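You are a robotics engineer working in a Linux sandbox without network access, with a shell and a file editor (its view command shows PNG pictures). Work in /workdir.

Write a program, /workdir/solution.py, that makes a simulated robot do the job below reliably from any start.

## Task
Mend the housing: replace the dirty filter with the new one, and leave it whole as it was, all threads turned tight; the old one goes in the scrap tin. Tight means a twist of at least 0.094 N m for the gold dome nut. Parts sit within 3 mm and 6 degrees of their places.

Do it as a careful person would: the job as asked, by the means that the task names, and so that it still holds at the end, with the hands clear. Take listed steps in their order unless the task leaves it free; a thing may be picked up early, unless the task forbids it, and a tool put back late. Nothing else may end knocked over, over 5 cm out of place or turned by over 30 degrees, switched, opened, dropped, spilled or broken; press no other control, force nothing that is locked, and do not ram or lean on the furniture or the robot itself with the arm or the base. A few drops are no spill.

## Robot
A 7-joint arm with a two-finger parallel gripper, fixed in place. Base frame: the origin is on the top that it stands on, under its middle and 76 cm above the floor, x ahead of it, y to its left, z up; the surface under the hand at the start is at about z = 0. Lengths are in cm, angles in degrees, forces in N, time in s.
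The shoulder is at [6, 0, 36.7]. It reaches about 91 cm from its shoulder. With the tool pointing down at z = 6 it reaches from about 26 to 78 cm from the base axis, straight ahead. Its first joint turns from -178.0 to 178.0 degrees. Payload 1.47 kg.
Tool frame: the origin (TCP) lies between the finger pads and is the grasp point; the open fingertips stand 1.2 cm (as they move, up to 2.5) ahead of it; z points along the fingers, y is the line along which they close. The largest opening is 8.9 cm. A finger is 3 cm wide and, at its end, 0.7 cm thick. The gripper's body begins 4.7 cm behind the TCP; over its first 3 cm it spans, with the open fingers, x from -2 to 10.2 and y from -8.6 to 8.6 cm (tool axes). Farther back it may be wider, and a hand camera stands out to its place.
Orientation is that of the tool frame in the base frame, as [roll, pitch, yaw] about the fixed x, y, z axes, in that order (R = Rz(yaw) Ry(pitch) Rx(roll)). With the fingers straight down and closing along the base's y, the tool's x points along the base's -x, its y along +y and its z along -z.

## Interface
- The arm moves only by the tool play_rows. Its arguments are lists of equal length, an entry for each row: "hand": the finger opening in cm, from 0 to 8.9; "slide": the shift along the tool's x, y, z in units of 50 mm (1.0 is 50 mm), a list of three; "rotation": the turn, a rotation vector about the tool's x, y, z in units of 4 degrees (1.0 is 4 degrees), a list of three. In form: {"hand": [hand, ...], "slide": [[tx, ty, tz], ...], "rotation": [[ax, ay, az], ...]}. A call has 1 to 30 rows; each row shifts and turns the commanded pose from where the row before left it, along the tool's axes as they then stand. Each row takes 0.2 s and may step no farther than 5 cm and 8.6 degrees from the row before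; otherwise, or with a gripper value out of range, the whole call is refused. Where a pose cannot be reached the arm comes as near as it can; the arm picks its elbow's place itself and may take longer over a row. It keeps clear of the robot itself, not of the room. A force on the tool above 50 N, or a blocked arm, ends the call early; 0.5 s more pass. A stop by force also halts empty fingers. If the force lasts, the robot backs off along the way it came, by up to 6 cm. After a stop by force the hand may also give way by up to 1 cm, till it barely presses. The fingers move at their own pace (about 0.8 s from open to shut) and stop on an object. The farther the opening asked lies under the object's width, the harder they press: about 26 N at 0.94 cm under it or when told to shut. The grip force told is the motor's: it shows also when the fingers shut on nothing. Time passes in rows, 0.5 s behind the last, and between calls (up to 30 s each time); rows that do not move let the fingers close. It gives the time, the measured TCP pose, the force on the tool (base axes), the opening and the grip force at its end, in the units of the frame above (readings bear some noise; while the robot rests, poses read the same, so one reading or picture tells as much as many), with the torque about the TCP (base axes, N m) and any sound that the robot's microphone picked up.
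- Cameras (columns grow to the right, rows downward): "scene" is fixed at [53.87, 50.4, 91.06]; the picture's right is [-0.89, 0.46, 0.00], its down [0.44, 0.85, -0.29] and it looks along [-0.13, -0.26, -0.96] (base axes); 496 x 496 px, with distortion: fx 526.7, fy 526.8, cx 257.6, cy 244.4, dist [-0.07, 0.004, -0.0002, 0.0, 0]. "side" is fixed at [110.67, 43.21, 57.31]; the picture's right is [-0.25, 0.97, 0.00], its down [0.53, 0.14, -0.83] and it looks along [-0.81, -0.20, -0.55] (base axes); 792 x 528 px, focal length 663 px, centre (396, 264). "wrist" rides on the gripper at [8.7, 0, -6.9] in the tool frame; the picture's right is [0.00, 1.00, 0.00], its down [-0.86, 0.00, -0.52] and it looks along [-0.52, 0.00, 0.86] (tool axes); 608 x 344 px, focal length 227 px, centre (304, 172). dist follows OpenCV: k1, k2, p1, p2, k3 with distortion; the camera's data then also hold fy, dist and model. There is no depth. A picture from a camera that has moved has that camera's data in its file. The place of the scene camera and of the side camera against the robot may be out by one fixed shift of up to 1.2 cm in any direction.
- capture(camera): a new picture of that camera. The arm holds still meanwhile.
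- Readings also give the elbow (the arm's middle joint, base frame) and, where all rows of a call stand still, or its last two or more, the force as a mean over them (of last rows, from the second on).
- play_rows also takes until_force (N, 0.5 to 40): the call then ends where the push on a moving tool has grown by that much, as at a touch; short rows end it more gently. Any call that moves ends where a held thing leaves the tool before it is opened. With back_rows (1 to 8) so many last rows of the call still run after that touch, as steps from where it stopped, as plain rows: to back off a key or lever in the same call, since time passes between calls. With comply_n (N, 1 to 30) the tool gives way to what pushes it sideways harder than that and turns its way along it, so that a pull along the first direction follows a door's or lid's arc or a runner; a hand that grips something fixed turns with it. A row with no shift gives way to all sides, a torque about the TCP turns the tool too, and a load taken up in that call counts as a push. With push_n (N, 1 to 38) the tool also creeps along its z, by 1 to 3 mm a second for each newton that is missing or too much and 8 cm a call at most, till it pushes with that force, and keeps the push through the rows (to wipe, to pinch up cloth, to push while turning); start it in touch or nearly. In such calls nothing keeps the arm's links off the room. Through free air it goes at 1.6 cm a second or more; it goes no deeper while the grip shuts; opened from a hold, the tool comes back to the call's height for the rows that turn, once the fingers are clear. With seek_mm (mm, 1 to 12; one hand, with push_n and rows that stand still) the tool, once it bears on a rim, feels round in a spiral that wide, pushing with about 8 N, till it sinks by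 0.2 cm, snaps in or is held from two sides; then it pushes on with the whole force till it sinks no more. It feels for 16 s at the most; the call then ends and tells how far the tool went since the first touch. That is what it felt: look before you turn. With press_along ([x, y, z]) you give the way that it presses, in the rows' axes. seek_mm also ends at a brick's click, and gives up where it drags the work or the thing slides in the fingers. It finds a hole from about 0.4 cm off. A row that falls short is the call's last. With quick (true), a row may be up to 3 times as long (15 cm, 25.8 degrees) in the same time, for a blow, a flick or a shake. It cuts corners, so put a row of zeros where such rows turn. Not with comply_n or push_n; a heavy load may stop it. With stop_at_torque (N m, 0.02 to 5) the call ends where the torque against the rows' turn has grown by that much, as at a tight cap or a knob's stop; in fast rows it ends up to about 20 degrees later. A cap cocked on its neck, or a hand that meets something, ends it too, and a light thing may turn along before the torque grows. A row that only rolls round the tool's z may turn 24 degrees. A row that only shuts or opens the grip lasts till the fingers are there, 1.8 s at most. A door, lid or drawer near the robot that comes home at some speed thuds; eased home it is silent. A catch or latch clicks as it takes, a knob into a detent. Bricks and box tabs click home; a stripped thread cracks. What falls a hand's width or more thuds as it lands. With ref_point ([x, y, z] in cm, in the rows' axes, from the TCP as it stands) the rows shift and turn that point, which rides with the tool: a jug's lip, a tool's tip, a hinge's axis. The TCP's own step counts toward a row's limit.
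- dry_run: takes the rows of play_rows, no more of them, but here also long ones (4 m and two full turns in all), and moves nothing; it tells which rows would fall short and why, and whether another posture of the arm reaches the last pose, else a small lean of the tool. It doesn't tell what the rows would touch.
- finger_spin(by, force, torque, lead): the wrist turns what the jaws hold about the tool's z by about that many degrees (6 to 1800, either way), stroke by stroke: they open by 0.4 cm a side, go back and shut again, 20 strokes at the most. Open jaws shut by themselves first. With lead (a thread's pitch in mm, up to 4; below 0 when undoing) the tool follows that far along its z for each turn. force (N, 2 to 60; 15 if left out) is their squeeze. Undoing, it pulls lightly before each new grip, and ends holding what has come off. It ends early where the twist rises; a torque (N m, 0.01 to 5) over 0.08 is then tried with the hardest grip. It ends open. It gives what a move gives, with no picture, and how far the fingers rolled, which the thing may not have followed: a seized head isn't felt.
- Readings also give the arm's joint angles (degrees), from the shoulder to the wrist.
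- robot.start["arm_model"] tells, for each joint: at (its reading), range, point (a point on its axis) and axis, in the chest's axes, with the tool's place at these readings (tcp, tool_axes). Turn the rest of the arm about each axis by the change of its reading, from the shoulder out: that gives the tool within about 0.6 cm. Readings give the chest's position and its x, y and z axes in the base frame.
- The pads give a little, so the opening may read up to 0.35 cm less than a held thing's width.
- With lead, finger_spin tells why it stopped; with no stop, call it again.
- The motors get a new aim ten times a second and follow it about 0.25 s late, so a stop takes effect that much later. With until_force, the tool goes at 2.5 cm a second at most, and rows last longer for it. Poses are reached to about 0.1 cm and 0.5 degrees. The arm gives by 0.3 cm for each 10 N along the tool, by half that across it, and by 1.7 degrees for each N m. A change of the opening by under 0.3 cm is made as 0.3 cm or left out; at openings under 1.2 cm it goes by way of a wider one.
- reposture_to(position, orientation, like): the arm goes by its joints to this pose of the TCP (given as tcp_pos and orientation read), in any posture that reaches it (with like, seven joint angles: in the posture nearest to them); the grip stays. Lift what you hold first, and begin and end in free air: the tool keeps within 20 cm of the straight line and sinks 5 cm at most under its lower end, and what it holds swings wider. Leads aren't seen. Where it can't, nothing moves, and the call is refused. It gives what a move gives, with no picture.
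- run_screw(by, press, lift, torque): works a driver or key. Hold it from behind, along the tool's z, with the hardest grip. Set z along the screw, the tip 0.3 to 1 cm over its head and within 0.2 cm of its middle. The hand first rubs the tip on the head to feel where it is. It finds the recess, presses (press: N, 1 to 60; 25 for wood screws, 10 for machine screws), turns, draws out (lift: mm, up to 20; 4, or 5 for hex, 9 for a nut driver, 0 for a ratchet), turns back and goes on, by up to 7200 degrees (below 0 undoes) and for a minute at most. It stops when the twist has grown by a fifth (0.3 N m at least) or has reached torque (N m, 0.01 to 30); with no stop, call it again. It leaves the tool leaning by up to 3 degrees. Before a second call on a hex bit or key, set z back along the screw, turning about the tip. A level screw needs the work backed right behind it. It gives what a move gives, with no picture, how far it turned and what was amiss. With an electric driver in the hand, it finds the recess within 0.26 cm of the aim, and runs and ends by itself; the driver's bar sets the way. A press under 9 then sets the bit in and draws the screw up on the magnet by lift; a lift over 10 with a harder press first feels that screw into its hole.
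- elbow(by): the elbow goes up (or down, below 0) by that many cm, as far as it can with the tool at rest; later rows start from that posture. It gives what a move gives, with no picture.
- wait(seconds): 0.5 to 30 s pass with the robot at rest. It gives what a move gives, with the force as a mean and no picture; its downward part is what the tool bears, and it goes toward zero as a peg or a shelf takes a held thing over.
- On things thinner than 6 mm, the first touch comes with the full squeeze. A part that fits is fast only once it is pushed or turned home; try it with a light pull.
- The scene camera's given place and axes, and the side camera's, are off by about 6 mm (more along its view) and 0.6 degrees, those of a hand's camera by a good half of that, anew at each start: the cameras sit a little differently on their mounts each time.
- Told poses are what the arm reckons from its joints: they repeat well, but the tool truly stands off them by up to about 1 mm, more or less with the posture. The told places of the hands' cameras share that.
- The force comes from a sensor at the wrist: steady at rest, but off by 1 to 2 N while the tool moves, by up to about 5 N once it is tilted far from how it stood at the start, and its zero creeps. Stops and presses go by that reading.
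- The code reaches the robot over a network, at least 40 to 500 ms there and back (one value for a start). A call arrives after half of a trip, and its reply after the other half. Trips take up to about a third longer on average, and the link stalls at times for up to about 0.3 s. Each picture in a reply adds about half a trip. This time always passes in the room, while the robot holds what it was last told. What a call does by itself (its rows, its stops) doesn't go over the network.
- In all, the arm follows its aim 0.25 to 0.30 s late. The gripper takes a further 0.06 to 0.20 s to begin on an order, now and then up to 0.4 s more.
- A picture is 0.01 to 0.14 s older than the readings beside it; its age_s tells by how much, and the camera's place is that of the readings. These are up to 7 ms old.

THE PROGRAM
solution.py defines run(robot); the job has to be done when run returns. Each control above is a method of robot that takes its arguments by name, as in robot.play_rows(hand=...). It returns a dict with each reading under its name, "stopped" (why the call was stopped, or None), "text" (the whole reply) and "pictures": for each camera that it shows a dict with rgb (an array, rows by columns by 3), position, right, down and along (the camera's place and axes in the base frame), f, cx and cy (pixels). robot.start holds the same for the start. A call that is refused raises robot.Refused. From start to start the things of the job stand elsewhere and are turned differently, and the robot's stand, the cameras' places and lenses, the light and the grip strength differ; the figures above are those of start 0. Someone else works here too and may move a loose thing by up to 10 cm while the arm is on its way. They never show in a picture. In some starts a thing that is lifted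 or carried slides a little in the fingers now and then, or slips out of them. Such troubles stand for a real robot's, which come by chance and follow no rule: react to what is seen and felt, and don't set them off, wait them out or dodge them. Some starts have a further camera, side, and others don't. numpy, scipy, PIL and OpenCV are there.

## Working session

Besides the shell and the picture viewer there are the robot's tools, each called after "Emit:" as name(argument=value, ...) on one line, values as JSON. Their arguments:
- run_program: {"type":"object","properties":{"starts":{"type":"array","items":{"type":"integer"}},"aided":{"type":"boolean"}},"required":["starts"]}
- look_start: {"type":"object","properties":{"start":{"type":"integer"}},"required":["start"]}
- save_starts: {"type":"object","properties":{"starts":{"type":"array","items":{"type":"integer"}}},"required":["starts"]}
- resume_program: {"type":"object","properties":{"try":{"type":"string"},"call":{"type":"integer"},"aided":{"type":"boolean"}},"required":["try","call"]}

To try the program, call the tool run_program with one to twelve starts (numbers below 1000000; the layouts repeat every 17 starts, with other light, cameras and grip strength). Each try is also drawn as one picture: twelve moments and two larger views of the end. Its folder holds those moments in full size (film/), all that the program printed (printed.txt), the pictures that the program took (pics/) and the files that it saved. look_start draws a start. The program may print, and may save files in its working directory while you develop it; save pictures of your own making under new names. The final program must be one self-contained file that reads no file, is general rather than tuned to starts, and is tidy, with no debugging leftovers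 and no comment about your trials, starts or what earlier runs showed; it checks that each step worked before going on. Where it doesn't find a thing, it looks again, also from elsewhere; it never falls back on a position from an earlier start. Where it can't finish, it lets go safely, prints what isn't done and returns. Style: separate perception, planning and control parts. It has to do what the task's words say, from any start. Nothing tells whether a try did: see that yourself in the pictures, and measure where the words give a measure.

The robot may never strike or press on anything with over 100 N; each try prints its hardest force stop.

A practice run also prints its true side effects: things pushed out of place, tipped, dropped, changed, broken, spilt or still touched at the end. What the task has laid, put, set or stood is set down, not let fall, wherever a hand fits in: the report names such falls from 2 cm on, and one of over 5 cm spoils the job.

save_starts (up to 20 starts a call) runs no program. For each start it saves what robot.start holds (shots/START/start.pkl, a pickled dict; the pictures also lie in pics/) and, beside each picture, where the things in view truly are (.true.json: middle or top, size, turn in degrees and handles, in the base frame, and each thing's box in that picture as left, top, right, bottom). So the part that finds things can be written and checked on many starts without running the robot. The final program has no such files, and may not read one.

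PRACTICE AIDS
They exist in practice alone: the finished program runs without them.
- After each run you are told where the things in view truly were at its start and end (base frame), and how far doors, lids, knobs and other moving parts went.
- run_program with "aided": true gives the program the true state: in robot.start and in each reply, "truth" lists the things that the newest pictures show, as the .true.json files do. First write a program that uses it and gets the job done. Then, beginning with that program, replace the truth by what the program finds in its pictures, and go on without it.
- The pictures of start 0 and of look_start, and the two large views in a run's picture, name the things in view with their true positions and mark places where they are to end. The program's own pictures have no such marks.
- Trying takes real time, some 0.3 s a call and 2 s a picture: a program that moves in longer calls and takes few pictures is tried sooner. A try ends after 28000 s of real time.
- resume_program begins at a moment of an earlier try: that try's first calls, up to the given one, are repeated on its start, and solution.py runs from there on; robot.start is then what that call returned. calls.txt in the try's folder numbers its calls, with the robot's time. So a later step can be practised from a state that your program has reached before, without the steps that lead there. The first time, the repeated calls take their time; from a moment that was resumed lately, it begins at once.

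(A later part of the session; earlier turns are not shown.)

Emit:
run_program(starts=[150,151,152,153,154,155,156,157,158,159,160,161], aided=true)

```text
start 150: the program ran to its end; ended at 995 s after 450 calls; force stops 0; side effects: none; picture: runs/027_start150/film.png
truly, at the start (base frame, cm): new filter middle [32.1, 13.4, 3.2], turned -35.0 degrees; filter housing cap middle [41.2, 19.0, 6.6], turned 180.0 degrees; gold dome nut middle [44.8, 19.0, 8.2], turned 180.0 degrees; gold dome nut middle [37.6, 19.0, 8.2], turned 180.0 degrees; scrap top [64.3, 24.0, 1.6], turned 180.0 degrees
truly, at the end (base frame, cm): new filter middle [41.6, 19.0, 5.0], turned -58.0 degrees; filter housing cap middle [41.6, 19.0, 6.6], turned 179.0 degrees; gold dome nut middle [45.2, 19.0, 8.2], turned 153.0 degrees; gold dome nut middle [38.0, 19.0, 8.2], turned 14.0 degrees; dirty filter middle [64.1, 24.1, 3.6], turned 180.0 degrees; scrap top [64.5, 24.0, 1.6], turned 180.0 degrees; engine side cover middle [47.8, 19.0, 4.9], turned -180.0 degrees; filter parts board middle [44.2, 20.0, 0.7], turned 180.0 degrees; filter leaflet middle [39.5, -3.5, 13.3], turned -179.0 degrees; scrap tin middle [64.5, 24.0, 2.7], turned 180.0 degrees
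The nut is tightened with 0.172 N m.
The nut is tightened with 0.182 N m.
Done: the new filter is in, the nuts are tight and the dirty filter is in the tin.

start 151: the program ran to its end; ended at 989 s after 515 calls; force stops 0; side effects: none; picture: runs/027_start151/film.png
truly, at the start (base frame, cm): new filter middle [29.6, 17.2, 3.2], turned 37.0 degrees; filter housing cap middle [41.2, 19.0, 6.6], turned 180.0 degrees; gold dome nut middle [44.8, 19.0, 8.2], turned 180.0 degrees; gold dome nut middle [37.6, 19.0, 8.2], turned 180.0 degrees; scrap top [64.3, 24.0, 1.6], turned 180.0 degrees; engine side cover middle [47.4, 19.0, 4.9], turned 180.0 degrees; filter parts board middle [44.0, 20.0, 0.7], turned 180.0 degrees; scrap tin middle [64.3, 24.0, 2.7], turned 180.0 degrees
truly, at the end (base frame, cm): new filter middle [40.7, 18.5, 5.0], turned 1.0 degrees; filter housing cap middle [40.7, 18.5, 6.6], turned -179.0 degrees; gold dome nut middle [44.3, 18.6, 8.2], turned 154.0 degrees; gold dome nut middle [37.1, 18.4, 8.2], turned 100.0 degrees; dirty filter middle [64.0, 24.1, 3.6], turned 180.0 degrees; scrap top [64.4, 24.0, 1.6], turned -180.0 degrees; engine side cover middle [46.9, 18.6, 4.9], turned -179.0 degrees; filter parts board middle [44.1, 20.0, 0.7], turned 180.0 degrees; filter leaflet middle [45.1, -3.4, 13.3], turned 179.0 degrees; scrap tin middle [64.4, 24.0, 2.7], turned -180.0 degrees
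truly, parts that move: main bearing ring turns from 0 (shut) to 360 (open) degrees: 0 at the start, 0 to 0 on the way, 0 at the end
Beginning again, as the new filter has shifted in the fingers.
Beginning again, as the arm fell short (out of reach).
The nut is tightened with 0.173 N m.
The nut is tightened with 0.180 N m.
Done: the new filter is in, the nuts are tight and the dirty filter is in the tin.

start 152: the program ran to its end; ended at 955 s after 492 calls; force stops 0; side effects: none; picture: runs/027_start152/film.png
truly, at the start (base frame, cm): new filter middle [27.9, 22.5, 3.2], turned 45.0 degrees; filter housing cap middle [41.2, 19.0, 6.6], turned 180.0 degrees; gold dome nut middle [44.8, 19.0, 8.2], turned 180.0 degrees; gold dome nut middle [37.6, 19.0, 8.2], turned 180.0 degrees; scrap top [64.3, 24.0, 1.6], turned 180.0 degrees; main bearing ring middle [47.6, -28.2, 12.6], turned to 0.0 degrees (shut 0.0, open 360.0); crankshaft middle [47.6, -28.2, 12.3], turned 180.0 degrees; connecting rod middle [43.9, -29.1, 9.1], turned to 0.0 degrees (shut 0.0, open 360.0); filter leaflet middle [44.0, -4.0, 13.3], turned 180.0 degrees; flywheel rotor middle [47.6, -28.2, 2.6], turned 180.0 degrees; clutch bolt middle [41.4, -38.1, 4.4], turned -170.0 degrees; cylinder head middle [64.3, -26.7, 4.6], turned 177.0 degrees; clutch bolt middle [37.8, -38.7, 4.4], turned -170.0 degrees; worn clutch spring middle [41.4, -38.1, 2.9], turned -170.0 degrees; lifter bearing ring middle [39.9, -40.2, 4.7], turned to 0.0 degrees (shut 0.0, open 360.0); clutch lifter plate middle [39.8, -40.2, 4.7], turned -170.0 degrees
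truly, at the end (base frame, cm): new filter middle [41.3, 19.0, 5.0], turned 1.0 degrees; filter housing cap middle [41.3, 19.0, 6.6], turned 180.0 degrees; gold dome nut middle [44.9, 19.0, 8.2], turned 34.0 degrees; gold dome nut middle [37.7, 19.0, 8.2], turned 119.0 degrees; dirty filter middle [64.1, 24.1, 3.6], turned 180.0 degrees; scrap top [64.4, 24.0, 1.6], turned 180.0 degrees; engine side cover middle [47.5, 19.0, 4.9], turned -180.0 degrees; filter parts board middle [44.1, 20.0, 0.7], turned 180.0 degrees; filter leaflet middle [44.0, -4.0, 13.3], turned 180.0 degrees; scrap tin middle [64.4, 24.0, 2.7], turned 180.0 degrees
truly, parts that move: main bearing ring turns from 0 (shut) to 360 (open) degrees: 0 at the start, 0 to 0 on the way, 0 at the end; connecting rod turns from 0 (shut) to 360 (open) degrees: 0 at the start, 0 to 0 on the way, 0 at the end; lifter bearing ring turns from 0 (shut) to 360 (open) degrees: 0 at the start, 0 to 0 on the way, 0 at the end
The nut is tightened with 0.162 N m.
Beginning again, as the nut is not where it was.
The nut is tightened with 0.170 N m.
Done: the new filter is in, the nuts are tight and the dirty filter is in the tin.

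start 153: the program ran to its end; ended at 852 s after 452 calls; force stops 0; side effects: none; picture: runs/027_start153/film.png
truly, at the start (base frame, cm): new filter middle [28.4, 26.1, 3.2], turned -165.0 degrees; filter housing cap middle [41.2, 19.0, 6.6], turned 180.0 degrees; gold dome nut middle [44.8, 19.0, 8.2], turned 180.0 degrees; gold dome nut middle [37.6, 19.0, 8.2], turned 180.0 degrees; scrap top [64.3, 24.0, 1.6], turned 180.0 degrees; filter leaflet middle [44.0, -4.0, 13.3], turned 180.0 degrees; main bearing ring middle [47.6, -28.2, 12.6], turned to 0.0 degrees (shut 0.0, open 360.0); engine side cover middle [47.4, 19.0, 4.9], turned 180.0 degrees; crankshaft middle [47.6, -28.2, 12.3], turned 180.0 degrees; connecting rod middle [43.9, -29.1, 9.1], turned to 0.0 degrees (shut 0.0, open 360.0); filter parts board middle [44.0, 20.0, 0.7], turned 180.0 degrees; lower bearing ring middle [47.6, -28.2, 5.6], turned to 0.0 degrees (shut 0.0, open 360.0); flywheel rotor middle [47.6, -28.2, 2.6], turned 180.0 degrees
truly, at the end (base frame, cm): new filter middle [41.0, 19.1, 5.0], turned 139.0 degrees; filter housing cap middle [41.0, 19.1, 6.6], turned 179.0 degrees; gold dome nut middle [44.6, 19.1, 8.2], turned 157.0 degrees; gold dome nut middle [37.4, 19.1, 8.2], turned 40.0 degrees; dirty filter middle [64.0, 24.0, 3.6], turned -176.0 degrees; scrap top [64.4, 24.0, 1.6], turned 180.0 degrees; engine side cover middle [47.2, 19.0, 4.9], turned 180.0 degrees; filter parts board middle [44.1, 20.0, 0.7], turned 180.0 degrees; filter leaflet middle [44.0, -4.0, 13.3], turned 180.0 degrees; scrap tin middle [64.4, 24.0, 2.7], turned 180.0 degrees
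truly, parts that move: main bearing ring turns from 0 (shut) to 360 (open) degrees: 0 at the start, 0 to 0 on the way, 0 at the end; connecting rod turns from 0 (shut) to 360 (open) degrees: 0 at the start, 0 to 0 on the way, 0 at the end; lower bearing ring turns from 0 (shut) to 360 (open) degrees: 0 at the start, 0 to 0 on the way, 0 at the end
The nut is tightened with 0.173 N m.
The nut is tightened with 0.177 N m.
Done: the new filter is in, the nuts are tight and the dirty filter is in the tin.

start 154: the program ran to its end; ended at 913 s after 476 calls; force stops 0; side effects: none; picture: runs/027_start154/film.png
truly, at the start (base frame, cm): new filter middle [28.2, 21.6, 3.2], turned -158.0 degrees; filter housing cap middle [41.2, 19.0, 6.6], turned 180.0 degrees; gold dome nut middle [44.8, 19.0, 8.2], turned 180.0 degrees; gold dome nut middle [37.6, 19.0, 8.2], turned 180.0 degrees; scrap top [64.3, 24.0, 1.6], turned 180.0 degrees; engine side cover middle [47.4, 19.0, 4.9], turned 180.0 degrees; filter parts board middle [44.0, 20.0, 0.7], turned 180.0 degrees; filter leaflet middle [44.0, -4.0, 13.3], turned 180.0 degrees; scrap tin middle [64.3, 24.0, 2.7], turned 180.0 degrees
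truly, at the end (base frame, cm): new filter middle [41.4, 18.7, 5.0], turned 167.0 degrees; filter housing cap middle [41.4, 18.8, 6.6], turned -180.0 degrees; gold dome nut middle [45.0, 18.8, 8.2], turned 33.0 degrees; gold dome nut middle [37.8, 18.8, 8.2], turned 40.0 degrees; dirty filter middle [64.1, 24.0, 3.6], turned 180.0 degrees; scrap top [64.5, 24.0, 1.6], turned 180.0 degrees; engine side cover middle [47.6, 18.9, 4.9], turned -180.0 degrees; filter parts board middle [44.2, 20.0, 0.7], turned 180.0 degrees; filter leaflet middle [44.0, -4.0, 13.3], turned 180.0 degrees; scrap tin middle [64.5, 24.0, 2.7], turned 180.0 degrees
truly, parts that move: lower bearing ring turns from 0 (shut) to 360 (open) degrees: 0 at the start, 0 to 0 on the way, 0 at the end; main bearing ring turns from 0 (shut) to 360 (open) degrees: 0 at the start, 0 to 0 on the way, 0 at the end; connecting rod turns from 0 (shut) to 360 (open) degrees: 0 at the start, 0 to 0 on the way, 0 at the end
Beginning again, as the cap is not where it was.
The nut is tightened with 0.163 N m.
The nut is tightened with 0.185 N m.
Done: the new filter is in, the nuts are tight and the dirty filter is in the tin.

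start 155: the program ran to its end; ended at 1023 s after 516 calls; force stops 0; side effects: none; picture: runs/027_start155/film.png
truly, at the start (base frame, cm): new filter middle [30.3, 24.8, 3.2], turned -52.0 degrees; filter housing cap middle [41.2, 19.0, 6.6], turned 180.0 degrees; gold dome nut middle [44.8, 19.0, 8.2], turned 180.0 degrees; gold dome nut middle [37.6, 19.0, 8.2], turned 180.0 degrees; scrap top [64.3, 24.0, 1.6], turned 180.0 degrees; engine side cover middle [47.4, 19.0, 4.9], turned 180.0 degrees; filter leaflet middle [44.7, -3.4, 13.3], turned 179.0 degrees; filter parts board middle [44.0, 20.0, 0.7], turned 180.0 degrees; scrap tin middle [64.3, 24.0, 2.7], turned 180.0 degrees
truly, at the end (base frame, cm): new filter middle [41.0, 18.4, 5.0], turned -78.0 degrees; filter housing cap middle [40.9, 18.4, 6.6], turned -178.0 degrees; gold dome nut middle [44.6, 18.5, 8.2], turned 155.0 degrees; gold dome nut middle [37.4, 18.2, 8.2], turned -62.0 degrees; dirty filter middle [64.0, 24.2, 3.6], turned 180.0 degrees; scrap top [64.4, 24.1, 1.6], turned 180.0 degrees; engine side cover middle [47.2, 18.6, 4.9], turned -178.0 degrees; filter parts board middle [44.1, 20.1, 0.7], turned 180.0 degrees; filter leaflet middle [44.7, -3.4, 13.3], turned 179.0 degrees; scrap tin middle [64.4, 24.1, 2.7], turned 180.0 degrees
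truly, parts that move: main bearing ring turns from 0 (shut) to 360 (open) degrees: 0 at the start, 0 to 0 on the way, 0 at the end; connecting rod turns from 0 (shut) to 360 (open) degrees: 0 at the start, 0 to 0 on the way, 0 at the end
Beginning again, as the cap slipped out of the fingers.
Beginning again, as the new filter slipped out of the fingers.
The nut is tightened with 0.147 N m.
The nut is tightened with 0.183 N m.
Done: the new filter is in, the nuts are tight and the dirty filter is in the tin.

start 156: the program ran to its end; ended at 837 s after 477 calls; force stops 0; side effects: none; picture: runs/027_start156/film.png
truly, at the start (base frame, cm): new filter middle [24.6, 17.7, 3.2], turned 47.0 degrees; filter housing cap middle [41.2, 19.0, 6.6], turned 180.0 degrees; gold dome nut middle [44.8, 19.0, 8.2], turned 180.0 degrees; gold dome nut middle [37.6, 19.0, 8.2], turned 180.0 degrees; scrap top [64.3, 24.0, 1.6], turned 180.0 degrees; filter leaflet middle [44.0, -4.0, 13.3], turned 180.0 degrees; engine side cover middle [47.4, 19.0, 4.9], turned 180.0 degrees; filter parts board middle [44.0, 20.0, 0.7], turned 180.0 degrees; scrap tin middle [64.3, 24.0, 2.7], turned 180.0 degrees; main bearing ring middle [47.6, -28.2, 12.6], turned to 0.0 degrees (shut 0.0, open 360.0); crankshaft middle [47.6, -28.2, 12.3], turned 180.0 degrees
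truly, at the end (base frame, cm): new filter middle [40.8, 19.0, 5.0], turned 8.0 degrees; filter housing cap middle [40.8, 19.0, 6.6], turned 180.0 degrees; gold dome nut middle [44.4, 19.0, 8.2], turned 35.0 degrees; gold dome nut middle [37.2, 19.0, 8.2], turned 128.0 degrees; dirty filter middle [63.9, 24.1, 3.6], turned 173.0 degrees; scrap top [64.3, 24.0, 1.6], turned 180.0 degrees; engine side cover middle [47.0, 19.0, 4.9], turned 180.0 degrees; filter parts board middle [44.0, 20.0, 0.7], turned 180.0 degrees; filter leaflet middle [44.0, -4.0, 13.3], turned 180.0 degrees; scrap tin middle [64.3, 24.0, 2.7], turned 180.0 degrees
truly, parts that move: main bearing ring turns from 0 (shut) to 360 (open) degrees: 0 at the start, 0 to 0 on the way, 0 at the end
Beginning again, as the dirty filter slipped out of the fingers.
The nut is tightened with 0.173 N m.
The nut is tightened with 0.180 N m.
Done: the new filter is in, the nuts are tight and the dirty filter is in the tin.

start 157: the program ran to its end; ended at 820 s after 445 calls; force stops 0; side effects: none; picture: runs/027_start157/film.png
truly, at the start (base frame, cm): new filter middle [33.0, 25.4, 3.2], turned -91.0 degrees; filter housing cap middle [41.2, 19.0, 6.6], turned 180.0 degrees; gold dome nut middle [44.8, 19.0, 8.2], turned 180.0 degrees; gold dome nut middle [37.6, 19.0, 8.2], turned 180.0 degrees; scrap top [64.3, 24.0, 1.6], turned 180.0 degrees; engine side cover middle [47.4, 19.0, 4.9], turned 180.0 degrees; filter parts board middle [44.0, 20.0, 0.7], turned 180.0 degrees; scrap tin middle [64.3, 24.0, 2.7], turned 180.0 degrees
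truly, at the end (base frame, cm): new filter middle [41.2, 19.1, 5.0], turned -135.0 degrees; filter housing cap middle [41.1, 19.2, 6.6], turned 179.0 degrees; gold dome nut middle [44.7, 19.1, 8.2], turned 102.0 degrees; gold dome nut middle [37.5, 19.2, 8.2], turned 160.0 degrees; dirty filter middle [64.0, 24.1, 3.6], turned 179.0 degrees; scrap top [64.4, 24.0, 1.6], turned 180.0 degrees; engine side cover middle [47.3, 19.1, 4.9], turned 179.0 degrees; filter parts board middle [44.1, 20.0, 0.7], turned 180.0 degrees; filter leaflet middle [44.0, -4.0, 13.3], turned 180.0 degrees; scrap tin middle [64.4, 24.0, 2.7], turned 180.0 degrees
truly, parts that move: main bearing ring turns from 0 (shut) to 360 (open) degrees: 0 at the start, 0 to 0 on the way, 0 at the end
The nut is tightened with 0.185 N m.
The nut is tightened with 0.193 N m.
Done: the new filter is in, the nuts are tight and the dirty filter is in the tin.

start 158: the program ran to its end; ended at 889 s after 466 calls; force stops 0; side effects: none; picture: runs/027_start158/film.png
truly, at the start (base frame, cm): new filter middle [31.2, 11.2, 3.2], turned 100.0 degrees; filter housing cap middle [41.2, 19.0, 6.6], turned 180.0 degrees; gold dome nut middle [44.8, 19.0, 8.2], turned 180.0 degrees; gold dome nut middle [37.6, 19.0, 8.2], turned 180.0 degrees; scrap top [64.3, 24.0, 1.6], turned 180.0 degrees; main bearing ring middle [47.6, -28.2, 12.6], turned to 0.0 degrees (shut 0.0, open 360.0); crankshaft middle [47.6, -28.2, 12.3], turned 180.0 degrees; connecting rod middle [43.9, -29.1, 9.1], turned to 0.0 degrees (shut 0.0, open 360.0); filter leaflet middle [44.0, -4.0, 13.3], turned 180.0 degrees; flywheel rotor middle [47.6, -28.2, 2.6], turned 180.0 degrees; cylinder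 head middle [64.3, -26.7, 4.6], turned 177.0 degrees; clutch bolt middle [41.4, -38.1, 4.4], turned -170.0 degrees; crumpled paper wrapper middle [56.3, -35.1, 1.2], its own corners [[59.1, -33.4, 1.6], [53.5, -33.1, 0.6], [53.5, -36.6, 0.9], [58.7, -37.0, 2.2]], 66% lying open; worn clutch spring middle [41.4, -38.1, 2.9], turned -170.0 degrees; lifter bearing ring middle [39.9, -40.2, 4.7], turned to 0.0 degrees (shut 0.0, open 360.0); clutch lifter plate middle [39.8, -40.2, 4.7], turned -170.0 degrees
truly, at the end (base frame, cm): new filter middle [40.9, 18.8, 5.0], turned 84.0 degrees; filter housing cap middle [41.0, 18.8, 6.6], turned -179.0 degrees; gold dome nut middle [44.6, 18.8, 8.2], turned 35.0 degrees; gold dome nut middle [37.4, 18.7, 8.2], turned 39.0 degrees; dirty filter middle [63.9, 24.3, 3.6], turned -180.0 degrees; scrap top [64.3, 24.0, 1.6], turned 180.0 degrees; engine side cover middle [47.2, 18.8, 4.9], turned -179.0 degrees; filter parts board middle [44.0, 20.0, 0.7], turned 180.0 degrees; filter leaflet middle [44.0, -4.0, 13.3], turned 180.0 degrees; scrap tin middle [64.3, 24.0, 2.7], turned 180.0 degrees
truly, parts that move: main bearing ring turns from 0 (shut) to 360 (open) degrees: 0 at the start, 0 to 0 on the way, 0 at the end; connecting rod turns from 0 (shut) to 360 (open) degrees: 0 at the start, 0 to 0 on the way, 0 at the end; lifter bearing ring turns from 0 (shut) to 360 (open) degrees: 0 at the start, 0 to 0 on the way, 0 at the end
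The nut is tightened with 0.175 N m.
The nut is tightened with 0.172 N m.
Done: the new filter is in, the nuts are tight and the dirty filter is in the tin.

start 159: the program ran to its end; ended at 528 s after 300 calls; force stops 0; side effects: none; picture: runs/027_start159/film.png
truly, at the start (base frame, cm): new filter middle [24.2, 18.9, 3.2], turned -135.0 degrees; filter housing cap middle [41.2, 19.0, 6.6], turned 180.0 degrees; gold dome nut middle [44.8, 19.0, 8.2], turned 180.0 degrees; gold dome nut middle [37.6, 19.0, 8.2], turned 180.0 degrees; scrap top [64.3, 24.0, 1.6], turned 180.0 degrees; filter leaflet middle [44.0, -4.0, 13.3], turned 180.0 degrees; engine side cover middle [47.4, 19.0, 4.9], turned 180.0 degrees; filter parts board middle [44.0, 20.0, 0.7], turned 180.0 degrees; scrap tin middle [64.3, 24.0, 2.7], turned 180.0 degrees
truly, at the end (base frame, cm): new filter middle [41.4, 19.1, 5.0], turned -175.0 degrees; filter housing cap middle [30.8, 12.6, 2.0], turned -162.0 degrees; gold dome nut middle [42.7, 27.7, 2.0], turned -30.0 degrees; gold dome nut middle [33.7, 25.2, 2.0], turned 0.0 degrees; dirty filter middle [64.0, 24.2, 3.6], turned 180.0 degrees; scrap top [64.4, 24.0, 1.6], turned 180.0 degrees; filter leaflet middle [44.0, -4.0, 13.3], turned 180.0 degrees; filter parts board middle [44.1, 20.0, 0.7], turned 180.0 degrees; engine side cover middle [47.6, 19.0, 4.9], turned 180.0 degrees; scrap tin middle [64.4, 24.0, 2.7], turned 180.0 degrees
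Beginning again, as the cap is not where it was.
Beginning again, as the cap slipped out of the fingers.
Stopped, as the arm fell short (stopped in row 5: the arm was blocked (arm near the robot's body); the commanded pose is now the measured one). Not done: put on the cap; screw on the second nut; screw on the first nut; see that the housing is whole and tight.

start 160: the program ran to its end; ended at 864 s after 500 calls; force stops 1, the hardest at 50 N; side effects: none; picture: runs/027_start160/film.png
truly, at the start (base frame, cm): new filter middle [32.4, 10.4, 3.2], turned -13.0 degrees; filter housing cap middle [41.2, 19.0, 6.6], turned 180.0 degrees; gold dome nut middle [44.8, 19.0, 8.2], turned 180.0 degrees; gold dome nut middle [37.6, 19.0, 8.2], turned 180.0 degrees; scrap top [64.3, 24.0, 1.6], turned 180.0 degrees; engine side cover middle [47.4, 19.0, 4.9], turned 180.0 degrees; filter parts board middle [44.0, 20.0, 0.7], turned 180.0 degrees; scrap tin middle [64.3, 24.0, 2.7], turned 180.0 degrees; filter leaflet middle [40.6, -3.7, 13.3], turned 179.0 degrees
truly, at the end (base frame, cm): new filter middle [40.7, 18.9, 5.0], turned -37.0 degrees; filter housing cap middle [40.7, 18.9, 6.6], turned 179.0 degrees; gold dome nut middle [44.3, 18.9, 8.2], turned 33.0 degrees; gold dome nut middle [37.1, 19.0, 8.2], turned 39.0 degrees; dirty filter middle [63.9, 24.1, 3.6], turned 180.0 degrees; scrap top [64.4, 24.0, 1.6], turned 180.0 degrees; engine side cover middle [46.9, 18.9, 4.9], turned 179.0 degrees; filter parts board middle [44.1, 20.0, 0.7], turned 180.0 degrees; filter leaflet middle [40.6, -3.7, 13.3], turned 179.0 degrees; scrap tin middle [64.4, 24.0, 2.7], turned 180.0 degrees
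truly, parts that move: lower bearing ring turns from 0 (shut) to 360 (open) degrees: 0 at the start, 0 to 0 on the way, 0 at the end
Beginning again, as the nut does not catch the thread.
The nut is tightened with 0.187 N m.
The nut is tightened with 0.183 N m.
Done: the new filter is in, the nuts are tight and the dirty filter is in the tin.

start 161: the program ran to its end; ended at 1000 s after 485 calls; force stops 0; side effects: none; picture: runs/027_start161/film.png
truly, at the start (base frame, cm): new filter middle [24.6, 20.3, 3.2], turned 134.0 degrees; filter housing cap middle [41.2, 19.0, 6.6], turned 180.0 degrees; gold dome nut middle [44.8, 19.0, 8.2], turned -180.0 degrees; gold dome nut middle [37.6, 19.0, 8.2], turned -180.0 degrees; scrap top [64.3, 24.0, 1.6], turned 180.0 degrees; main bearing ring middle [47.6, -28.2, 12.6], turned to 0.0 degrees (shut 0.0, open 360.0); crankshaft middle [47.6, -28.2, 12.3], turned 180.0 degrees; connecting rod middle [43.9, -29.1, 9.1], turned to 0.0 degrees (shut 0.0, open 360.0); filter leaflet middle [44.0, -4.0, 13.3], turned -180.0 degrees; flywheel rotor middle [47.6, -28.2, 2.6], turned 180.0 degrees; cylinder head middle [64.3, -26.7, 4.6], turned 177.0 degrees; clutch bolt middle [41.4, -38.1, 4.4], turned -170.0 degrees; crumpled paper wrapper middle [56.3, -35.1, 1.2], its own corners [[59.1, -33.4, 1.6], [53.6, -33.1, 0.6], [53.6, -36.6, 0.9], [58.7, -37.0, 2.2]], 66% lying open; worn clutch spring middle [41.4, -38.1, 2.9], turned -170.0 degrees; lifter bearing ring middle [39.9, -40.2, 4.7], turned to 0.0 degrees (shut 0.0, open 360.0); clutch lifter plate middle [39.8, -40.2, 4.7], turned -170.0 degrees
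truly, at the end (base frame, cm): new filter middle [41.0, 19.0, 5.0], turned 86.0 degrees; filter housing cap middle [41.0, 19.0, 6.6], turned 180.0 degrees; gold dome nut middle [44.7, 19.0, 8.2], turned 34.0 degrees; gold dome nut middle [37.5, 19.0, 8.2], turned 36.0 degrees; dirty filter middle [64.0, 24.0, 3.6], turned 180.0 degrees; scrap top [64.3, 24.0, 1.6], turned 180.0 degrees; engine side cover middle [47.3, 19.0, 4.9], turned 180.0 degrees; filter parts board middle [44.0, 20.0, 0.7], turned 180.0 degrees; filter leaflet middle [44.0, -4.0, 13.3], turned -180.0 degrees; scrap tin middle [64.3, 24.0, 2.7], turned 180.0 degrees
truly, parts that move: main bearing ring turns from 0 (shut) to 360 (open) degrees: 0 at the start, 0 to 0 on the way, 0 at the end; connecting rod turns from 0 (shut) to 360 (open) degrees: 0 at the start, 0 to 0 on the way, 0 at the end; lifter bearing ring turns from 0 (shut) to 360 (open) degrees: 0 at the start, 0 to 0 on the way, 0 at the end
Beginning again, as the cap is not where it was.
The nut is tightened with 0.180 N m.
The nut is tightened with 0.173 N m.
Done: the new filter is in, the nuts are tight and the dirty filter is in the tin.
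```

```bash
cd /workdir && wc -l runs/027_start159/log.txt && tail -42 runs/027_start159/log.txt | awk '{ if ($2!="PIC" && $1+0>0) $3=substr($3,length($3)-30); print }' | cut -c1-250
```

```text
394 runs/027_start159/log.txt
281 play look>look_at>travel>move>follow 480.9 [30.11, 17.46, 17.68] [180.0, -0.1, -0.1] F [0.1, -0.9, 0.9] T -0.02 w 8.88 g0 J [-15, -28, 56, 161, 36, 41, 10]
282 PIC 26 ransfer>recover>find>close_look>look_at>look new [41.3, 19.1, 5.0] y-175 t0 ; cap [25.8, 21.1, 2.0] y-154 t0 ; nut [42.7, 27.7, 2.0] y-30 t0 ; nut [33.7, 25.2, 2.0] y0 t0 ; cover [47.6, 19.0, 4.9] y180 t0
   fit cap 2 0.45 [25.85 21.17  1.83] y 26.5 t 0.4 from [25.96 21.07  1.96]
   fit cap 2 0.45 [25.9  21.17  1.96] y 26.5 t 0.0 from [25.85 21.17  1.96]
   fit cap 2 0.13 [44.1  21.77  3.99] y 70.6 t 5.8 from [43.96 21.67  3.58]
   fit cap 2 0.11 [43.96 21.7   3.58] y 74.3 t 0.0 from [44.1  21.77  3.58]
   fit cap 2 0.14 [39.85 16.71  3.26] y 23.9 t 2.0 from [39.76 16.57  3.58]
   fit cap 2 0.13 [39.72 16.8   3.58] y 23.6 t 0.0 from [39.85 16.71  3.58]
   fit cap 2 0.11 [36.52 23.81  1.99] y 0.2 t 3.3 from [36.46 23.77  2.16]
   fit cap 2 0.11 [36.37 23.95  2.16] y -2.1 t 0.0 from [36.52 23.81  2.16]
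   fit cap 2 0.45 [25.85 21.17  1.83] y 26.5 t 0.4 from [25.96 21.07  1.96]
   fit cap 2 0.45 [25.9  21.17  1.96] y 26.5 t 0.0 from [25.85 21.17  1.96]
   fit cap 2 0.1 [39.46 19.19  6.73] y 83.3 t 1.1 from [39.76 18.67  7.76]
   fit cap 2 0.1 [39.48 19.23  6.56] y 83.5 t 0.0 from [39.46 19.19  6.56]
   fit cap 2 0.13 [36.81 13.95  1.86] y 4.0 t 5.0 from [36.76 14.17  2.16]
   fit cap 2 0.11 [36.77 14.    2.16] y 5.7 t 0.0 from [36.81 13.95  2.16]
   fit cap 2 0.12 [37.58 25.64  1.53] y 4.1 t 3.6 from [37.36 25.87  2.16]
283 play k_bench>travel>rise>move>follow 497.0 [30.02, 17.4, 25.67] [180.0, -0.2, 0.1] F [0.5, -0.9, 0.5] T -0.02 w 8.88 g0 J [-11, -42, 45, 155, 32, 61, 9]
284 play >check_bench>travel>move>follow 500.1 [40.51, 21.05, 25.71] [-179.8, -0.1, 89.8] F [0.6, -0.8, 0.6] T -0.01 w 8.88 g0 J [-7, -9, 37, 137, 7, 50, -64]
285 PIC 27 fit>transfer>check_bench>look new [41.3, 19.1, 5.0] y-175 t0 ; cap [25.8, 21.1, 2.0] y-154 t0 ; nut [42.7, 27.7, 2.0] y-30 t0 ; nut [33.7, 25.2, 2.0] y0 t0 ; dir [64.0, 24.2, 3.6] y180 t0 ; cover [47.6, 19.0, 4.9] y180 t0
   cover (array([41.41, 19.12,  2.68]), -0.06)
   fit nut 1 0.51 [33.76 25.31  1.96] y 94.5 t 0.0 from [33.64 25.29  1.96]
   fit nut 1 0.49 [42.81 27.83  1.96] y 57.2 t 0.0 from [42.73 27.78  1.96]
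   fit cap 1 0.42 [25.89 21.21  1.96] y 26.4 t 0.0 from [25.9  21.17  1.96]
   fit dirty filter 1 0.66 [64.05 24.28  3.56] y 0.2 t 0.0 from [64.15 24.25  3.56]
286 play fit>transfer>take>set_fingers 502.4 [40.49, 21.05, 25.71] [-179.9, -0.2, 90.1] F [0.6, -1.1, 0.4] T -0.02 w 7.0 g0 J [-7, -9, 37, 137, 7, 50, -64]
287 play ransfer>take>travel>move>follow 504.9 [25.92, 21.16, 25.65] [179.8, -0.3, 26.2] F [0.4, -0.9, 1.0] T -0.01 w 7.0 g0 J [-1, -44, 46, 156, 34, 62, -8]
288 play ransfer>take>travel>move>follow 506.6 [25.91, 21.18, 13.67] [179.9, 0.0, 26.4] F [0.5, -0.9, 0.4] T -0.01 w 7.0 g0 J [-12, -19, 68, 163, 38, 30, -6]
289 play fit>transfer>take>move>follow 508.1 [26.03, 21.17, 7.65] [179.9, -0.1, 26.3] F [0.4, -0.9, 0.5] T -0.01 w 7.0 g0 J [-78, -12, 136, 162, 43, 12, -10]
290 PIC 28 fit>transfer>take>look new [41.3, 19.1, 5.0] y-175 t0 ; cap [25.8, 21.1, 2.0] y-154 t0 ; nut [42.7, 27.7, 2.0] y-30 t0 ; nut [33.7, 25.2, 2.0] y0 t0 ; cover [47.6, 19.0, 4.9] y180 t0
   fit cap 1 0.41 [25.87 21.23  1.96] y 26.0 t 0.0 from [25.9  21.17  1.96]
291 play >reach_round>settle>move>follow 509.4 [25.93, 21.2, 6.14] [180.0, -0.1, 25.8] F [0.3, -0.7, 0.3] T -0.01 w 7.0 g0 J [-86, -17, 146, 160, 55, 11, -19]
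292 play er>take>reach_round>move>follow 511.3 [25.93, 21.19, 3.58] [179.9, -0.1, 25.9] F [0.6, -0.9, 0.5] T -0.01 w 7.0 g0 J [-90, -25, 153, 155, 74, 11, -35]
293 play >transfer>take>grip>set_fingers 512.8 [25.93, 21.18, 3.59] [179.9, -0.1, 25.9] F [0.6, -0.8, 0.5] T 0.0 w 5.21 g21 J [-90, -25, 153, 155, 74, 11, -35]
294 play ransfer>take>move_z>move>follow 514.1 [25.92, 21.17, 4.43] [179.9, -0.1, 25.9] F [0.3, -1.0, 0.4] T -0.01 w 5.21 g21 J [-88, -22, 150, 156, 70, 12, -31]
295 play >line_up>carry>rise>move>follow 515.7 [25.95, 21.24, 4.85] [179.9, -0.2, 25.9] F [0.5, -1.0, -0.3] T -0.01 w 5.21 g21 J [-86, -21, 148, 157, 67, 12, -29]
296 play fer>insert>line_up>carry>follow 519.4 [32.79, 11.41, 5.2] [-179.2, 0.1, 15.6] F [3.0, -1.7, 4.3] T -0.08 w 3.96 g0 J [-102, -23, 140, 157, 70, 16, -45] stopped in row 15: the held thing left the tool; the commanded pose is now the measured o
297 play it>transfer>recover>set_fingers 520.8 [31.99, 11.76, 5.25] [-179.1, 0.1, 16.1] F [0.5, -0.8, 0.8] T -0.01 w 7.0 g0 J [-101, -22, 140, 158, 71, 16, -45]
298 play ansfer>recover>rise>move>follow 522.7 [32.09, 11.79, 8.2] [-179.1, 0.1, 16.1] F [0.4, -0.8, 0.7] T -0.01 w 7.0 g0 J [-93, -11, 128, 163, 44, 14, -24] stops so far: 1 | stopped in row 5: the arm was blocked (arm near the robot's body); the co
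299 play back_off>set_fingers 524.0 [32.1, 11.8, 8.2] [-179.1, 0.1, 16.1] F [0.4, -0.8, 0.8] T -0.01 w 8.6 g0 J [-93, -11, 128, 163, 44, 14, -24] stops so far: 1
300 play back_off>rise>move>follow 527.6 [32.16, 11.79, 25.02] [-179.1, 0.1, 16.1] F [0.7, -0.8, 0.8] T -0.01 w 8.6 g0 J [-115, 41, 139, 158, -29, 59, 32] stops so far: 1
mount [-0.258 -0.028 -0.175  0.006 -0.002  0.002]
```

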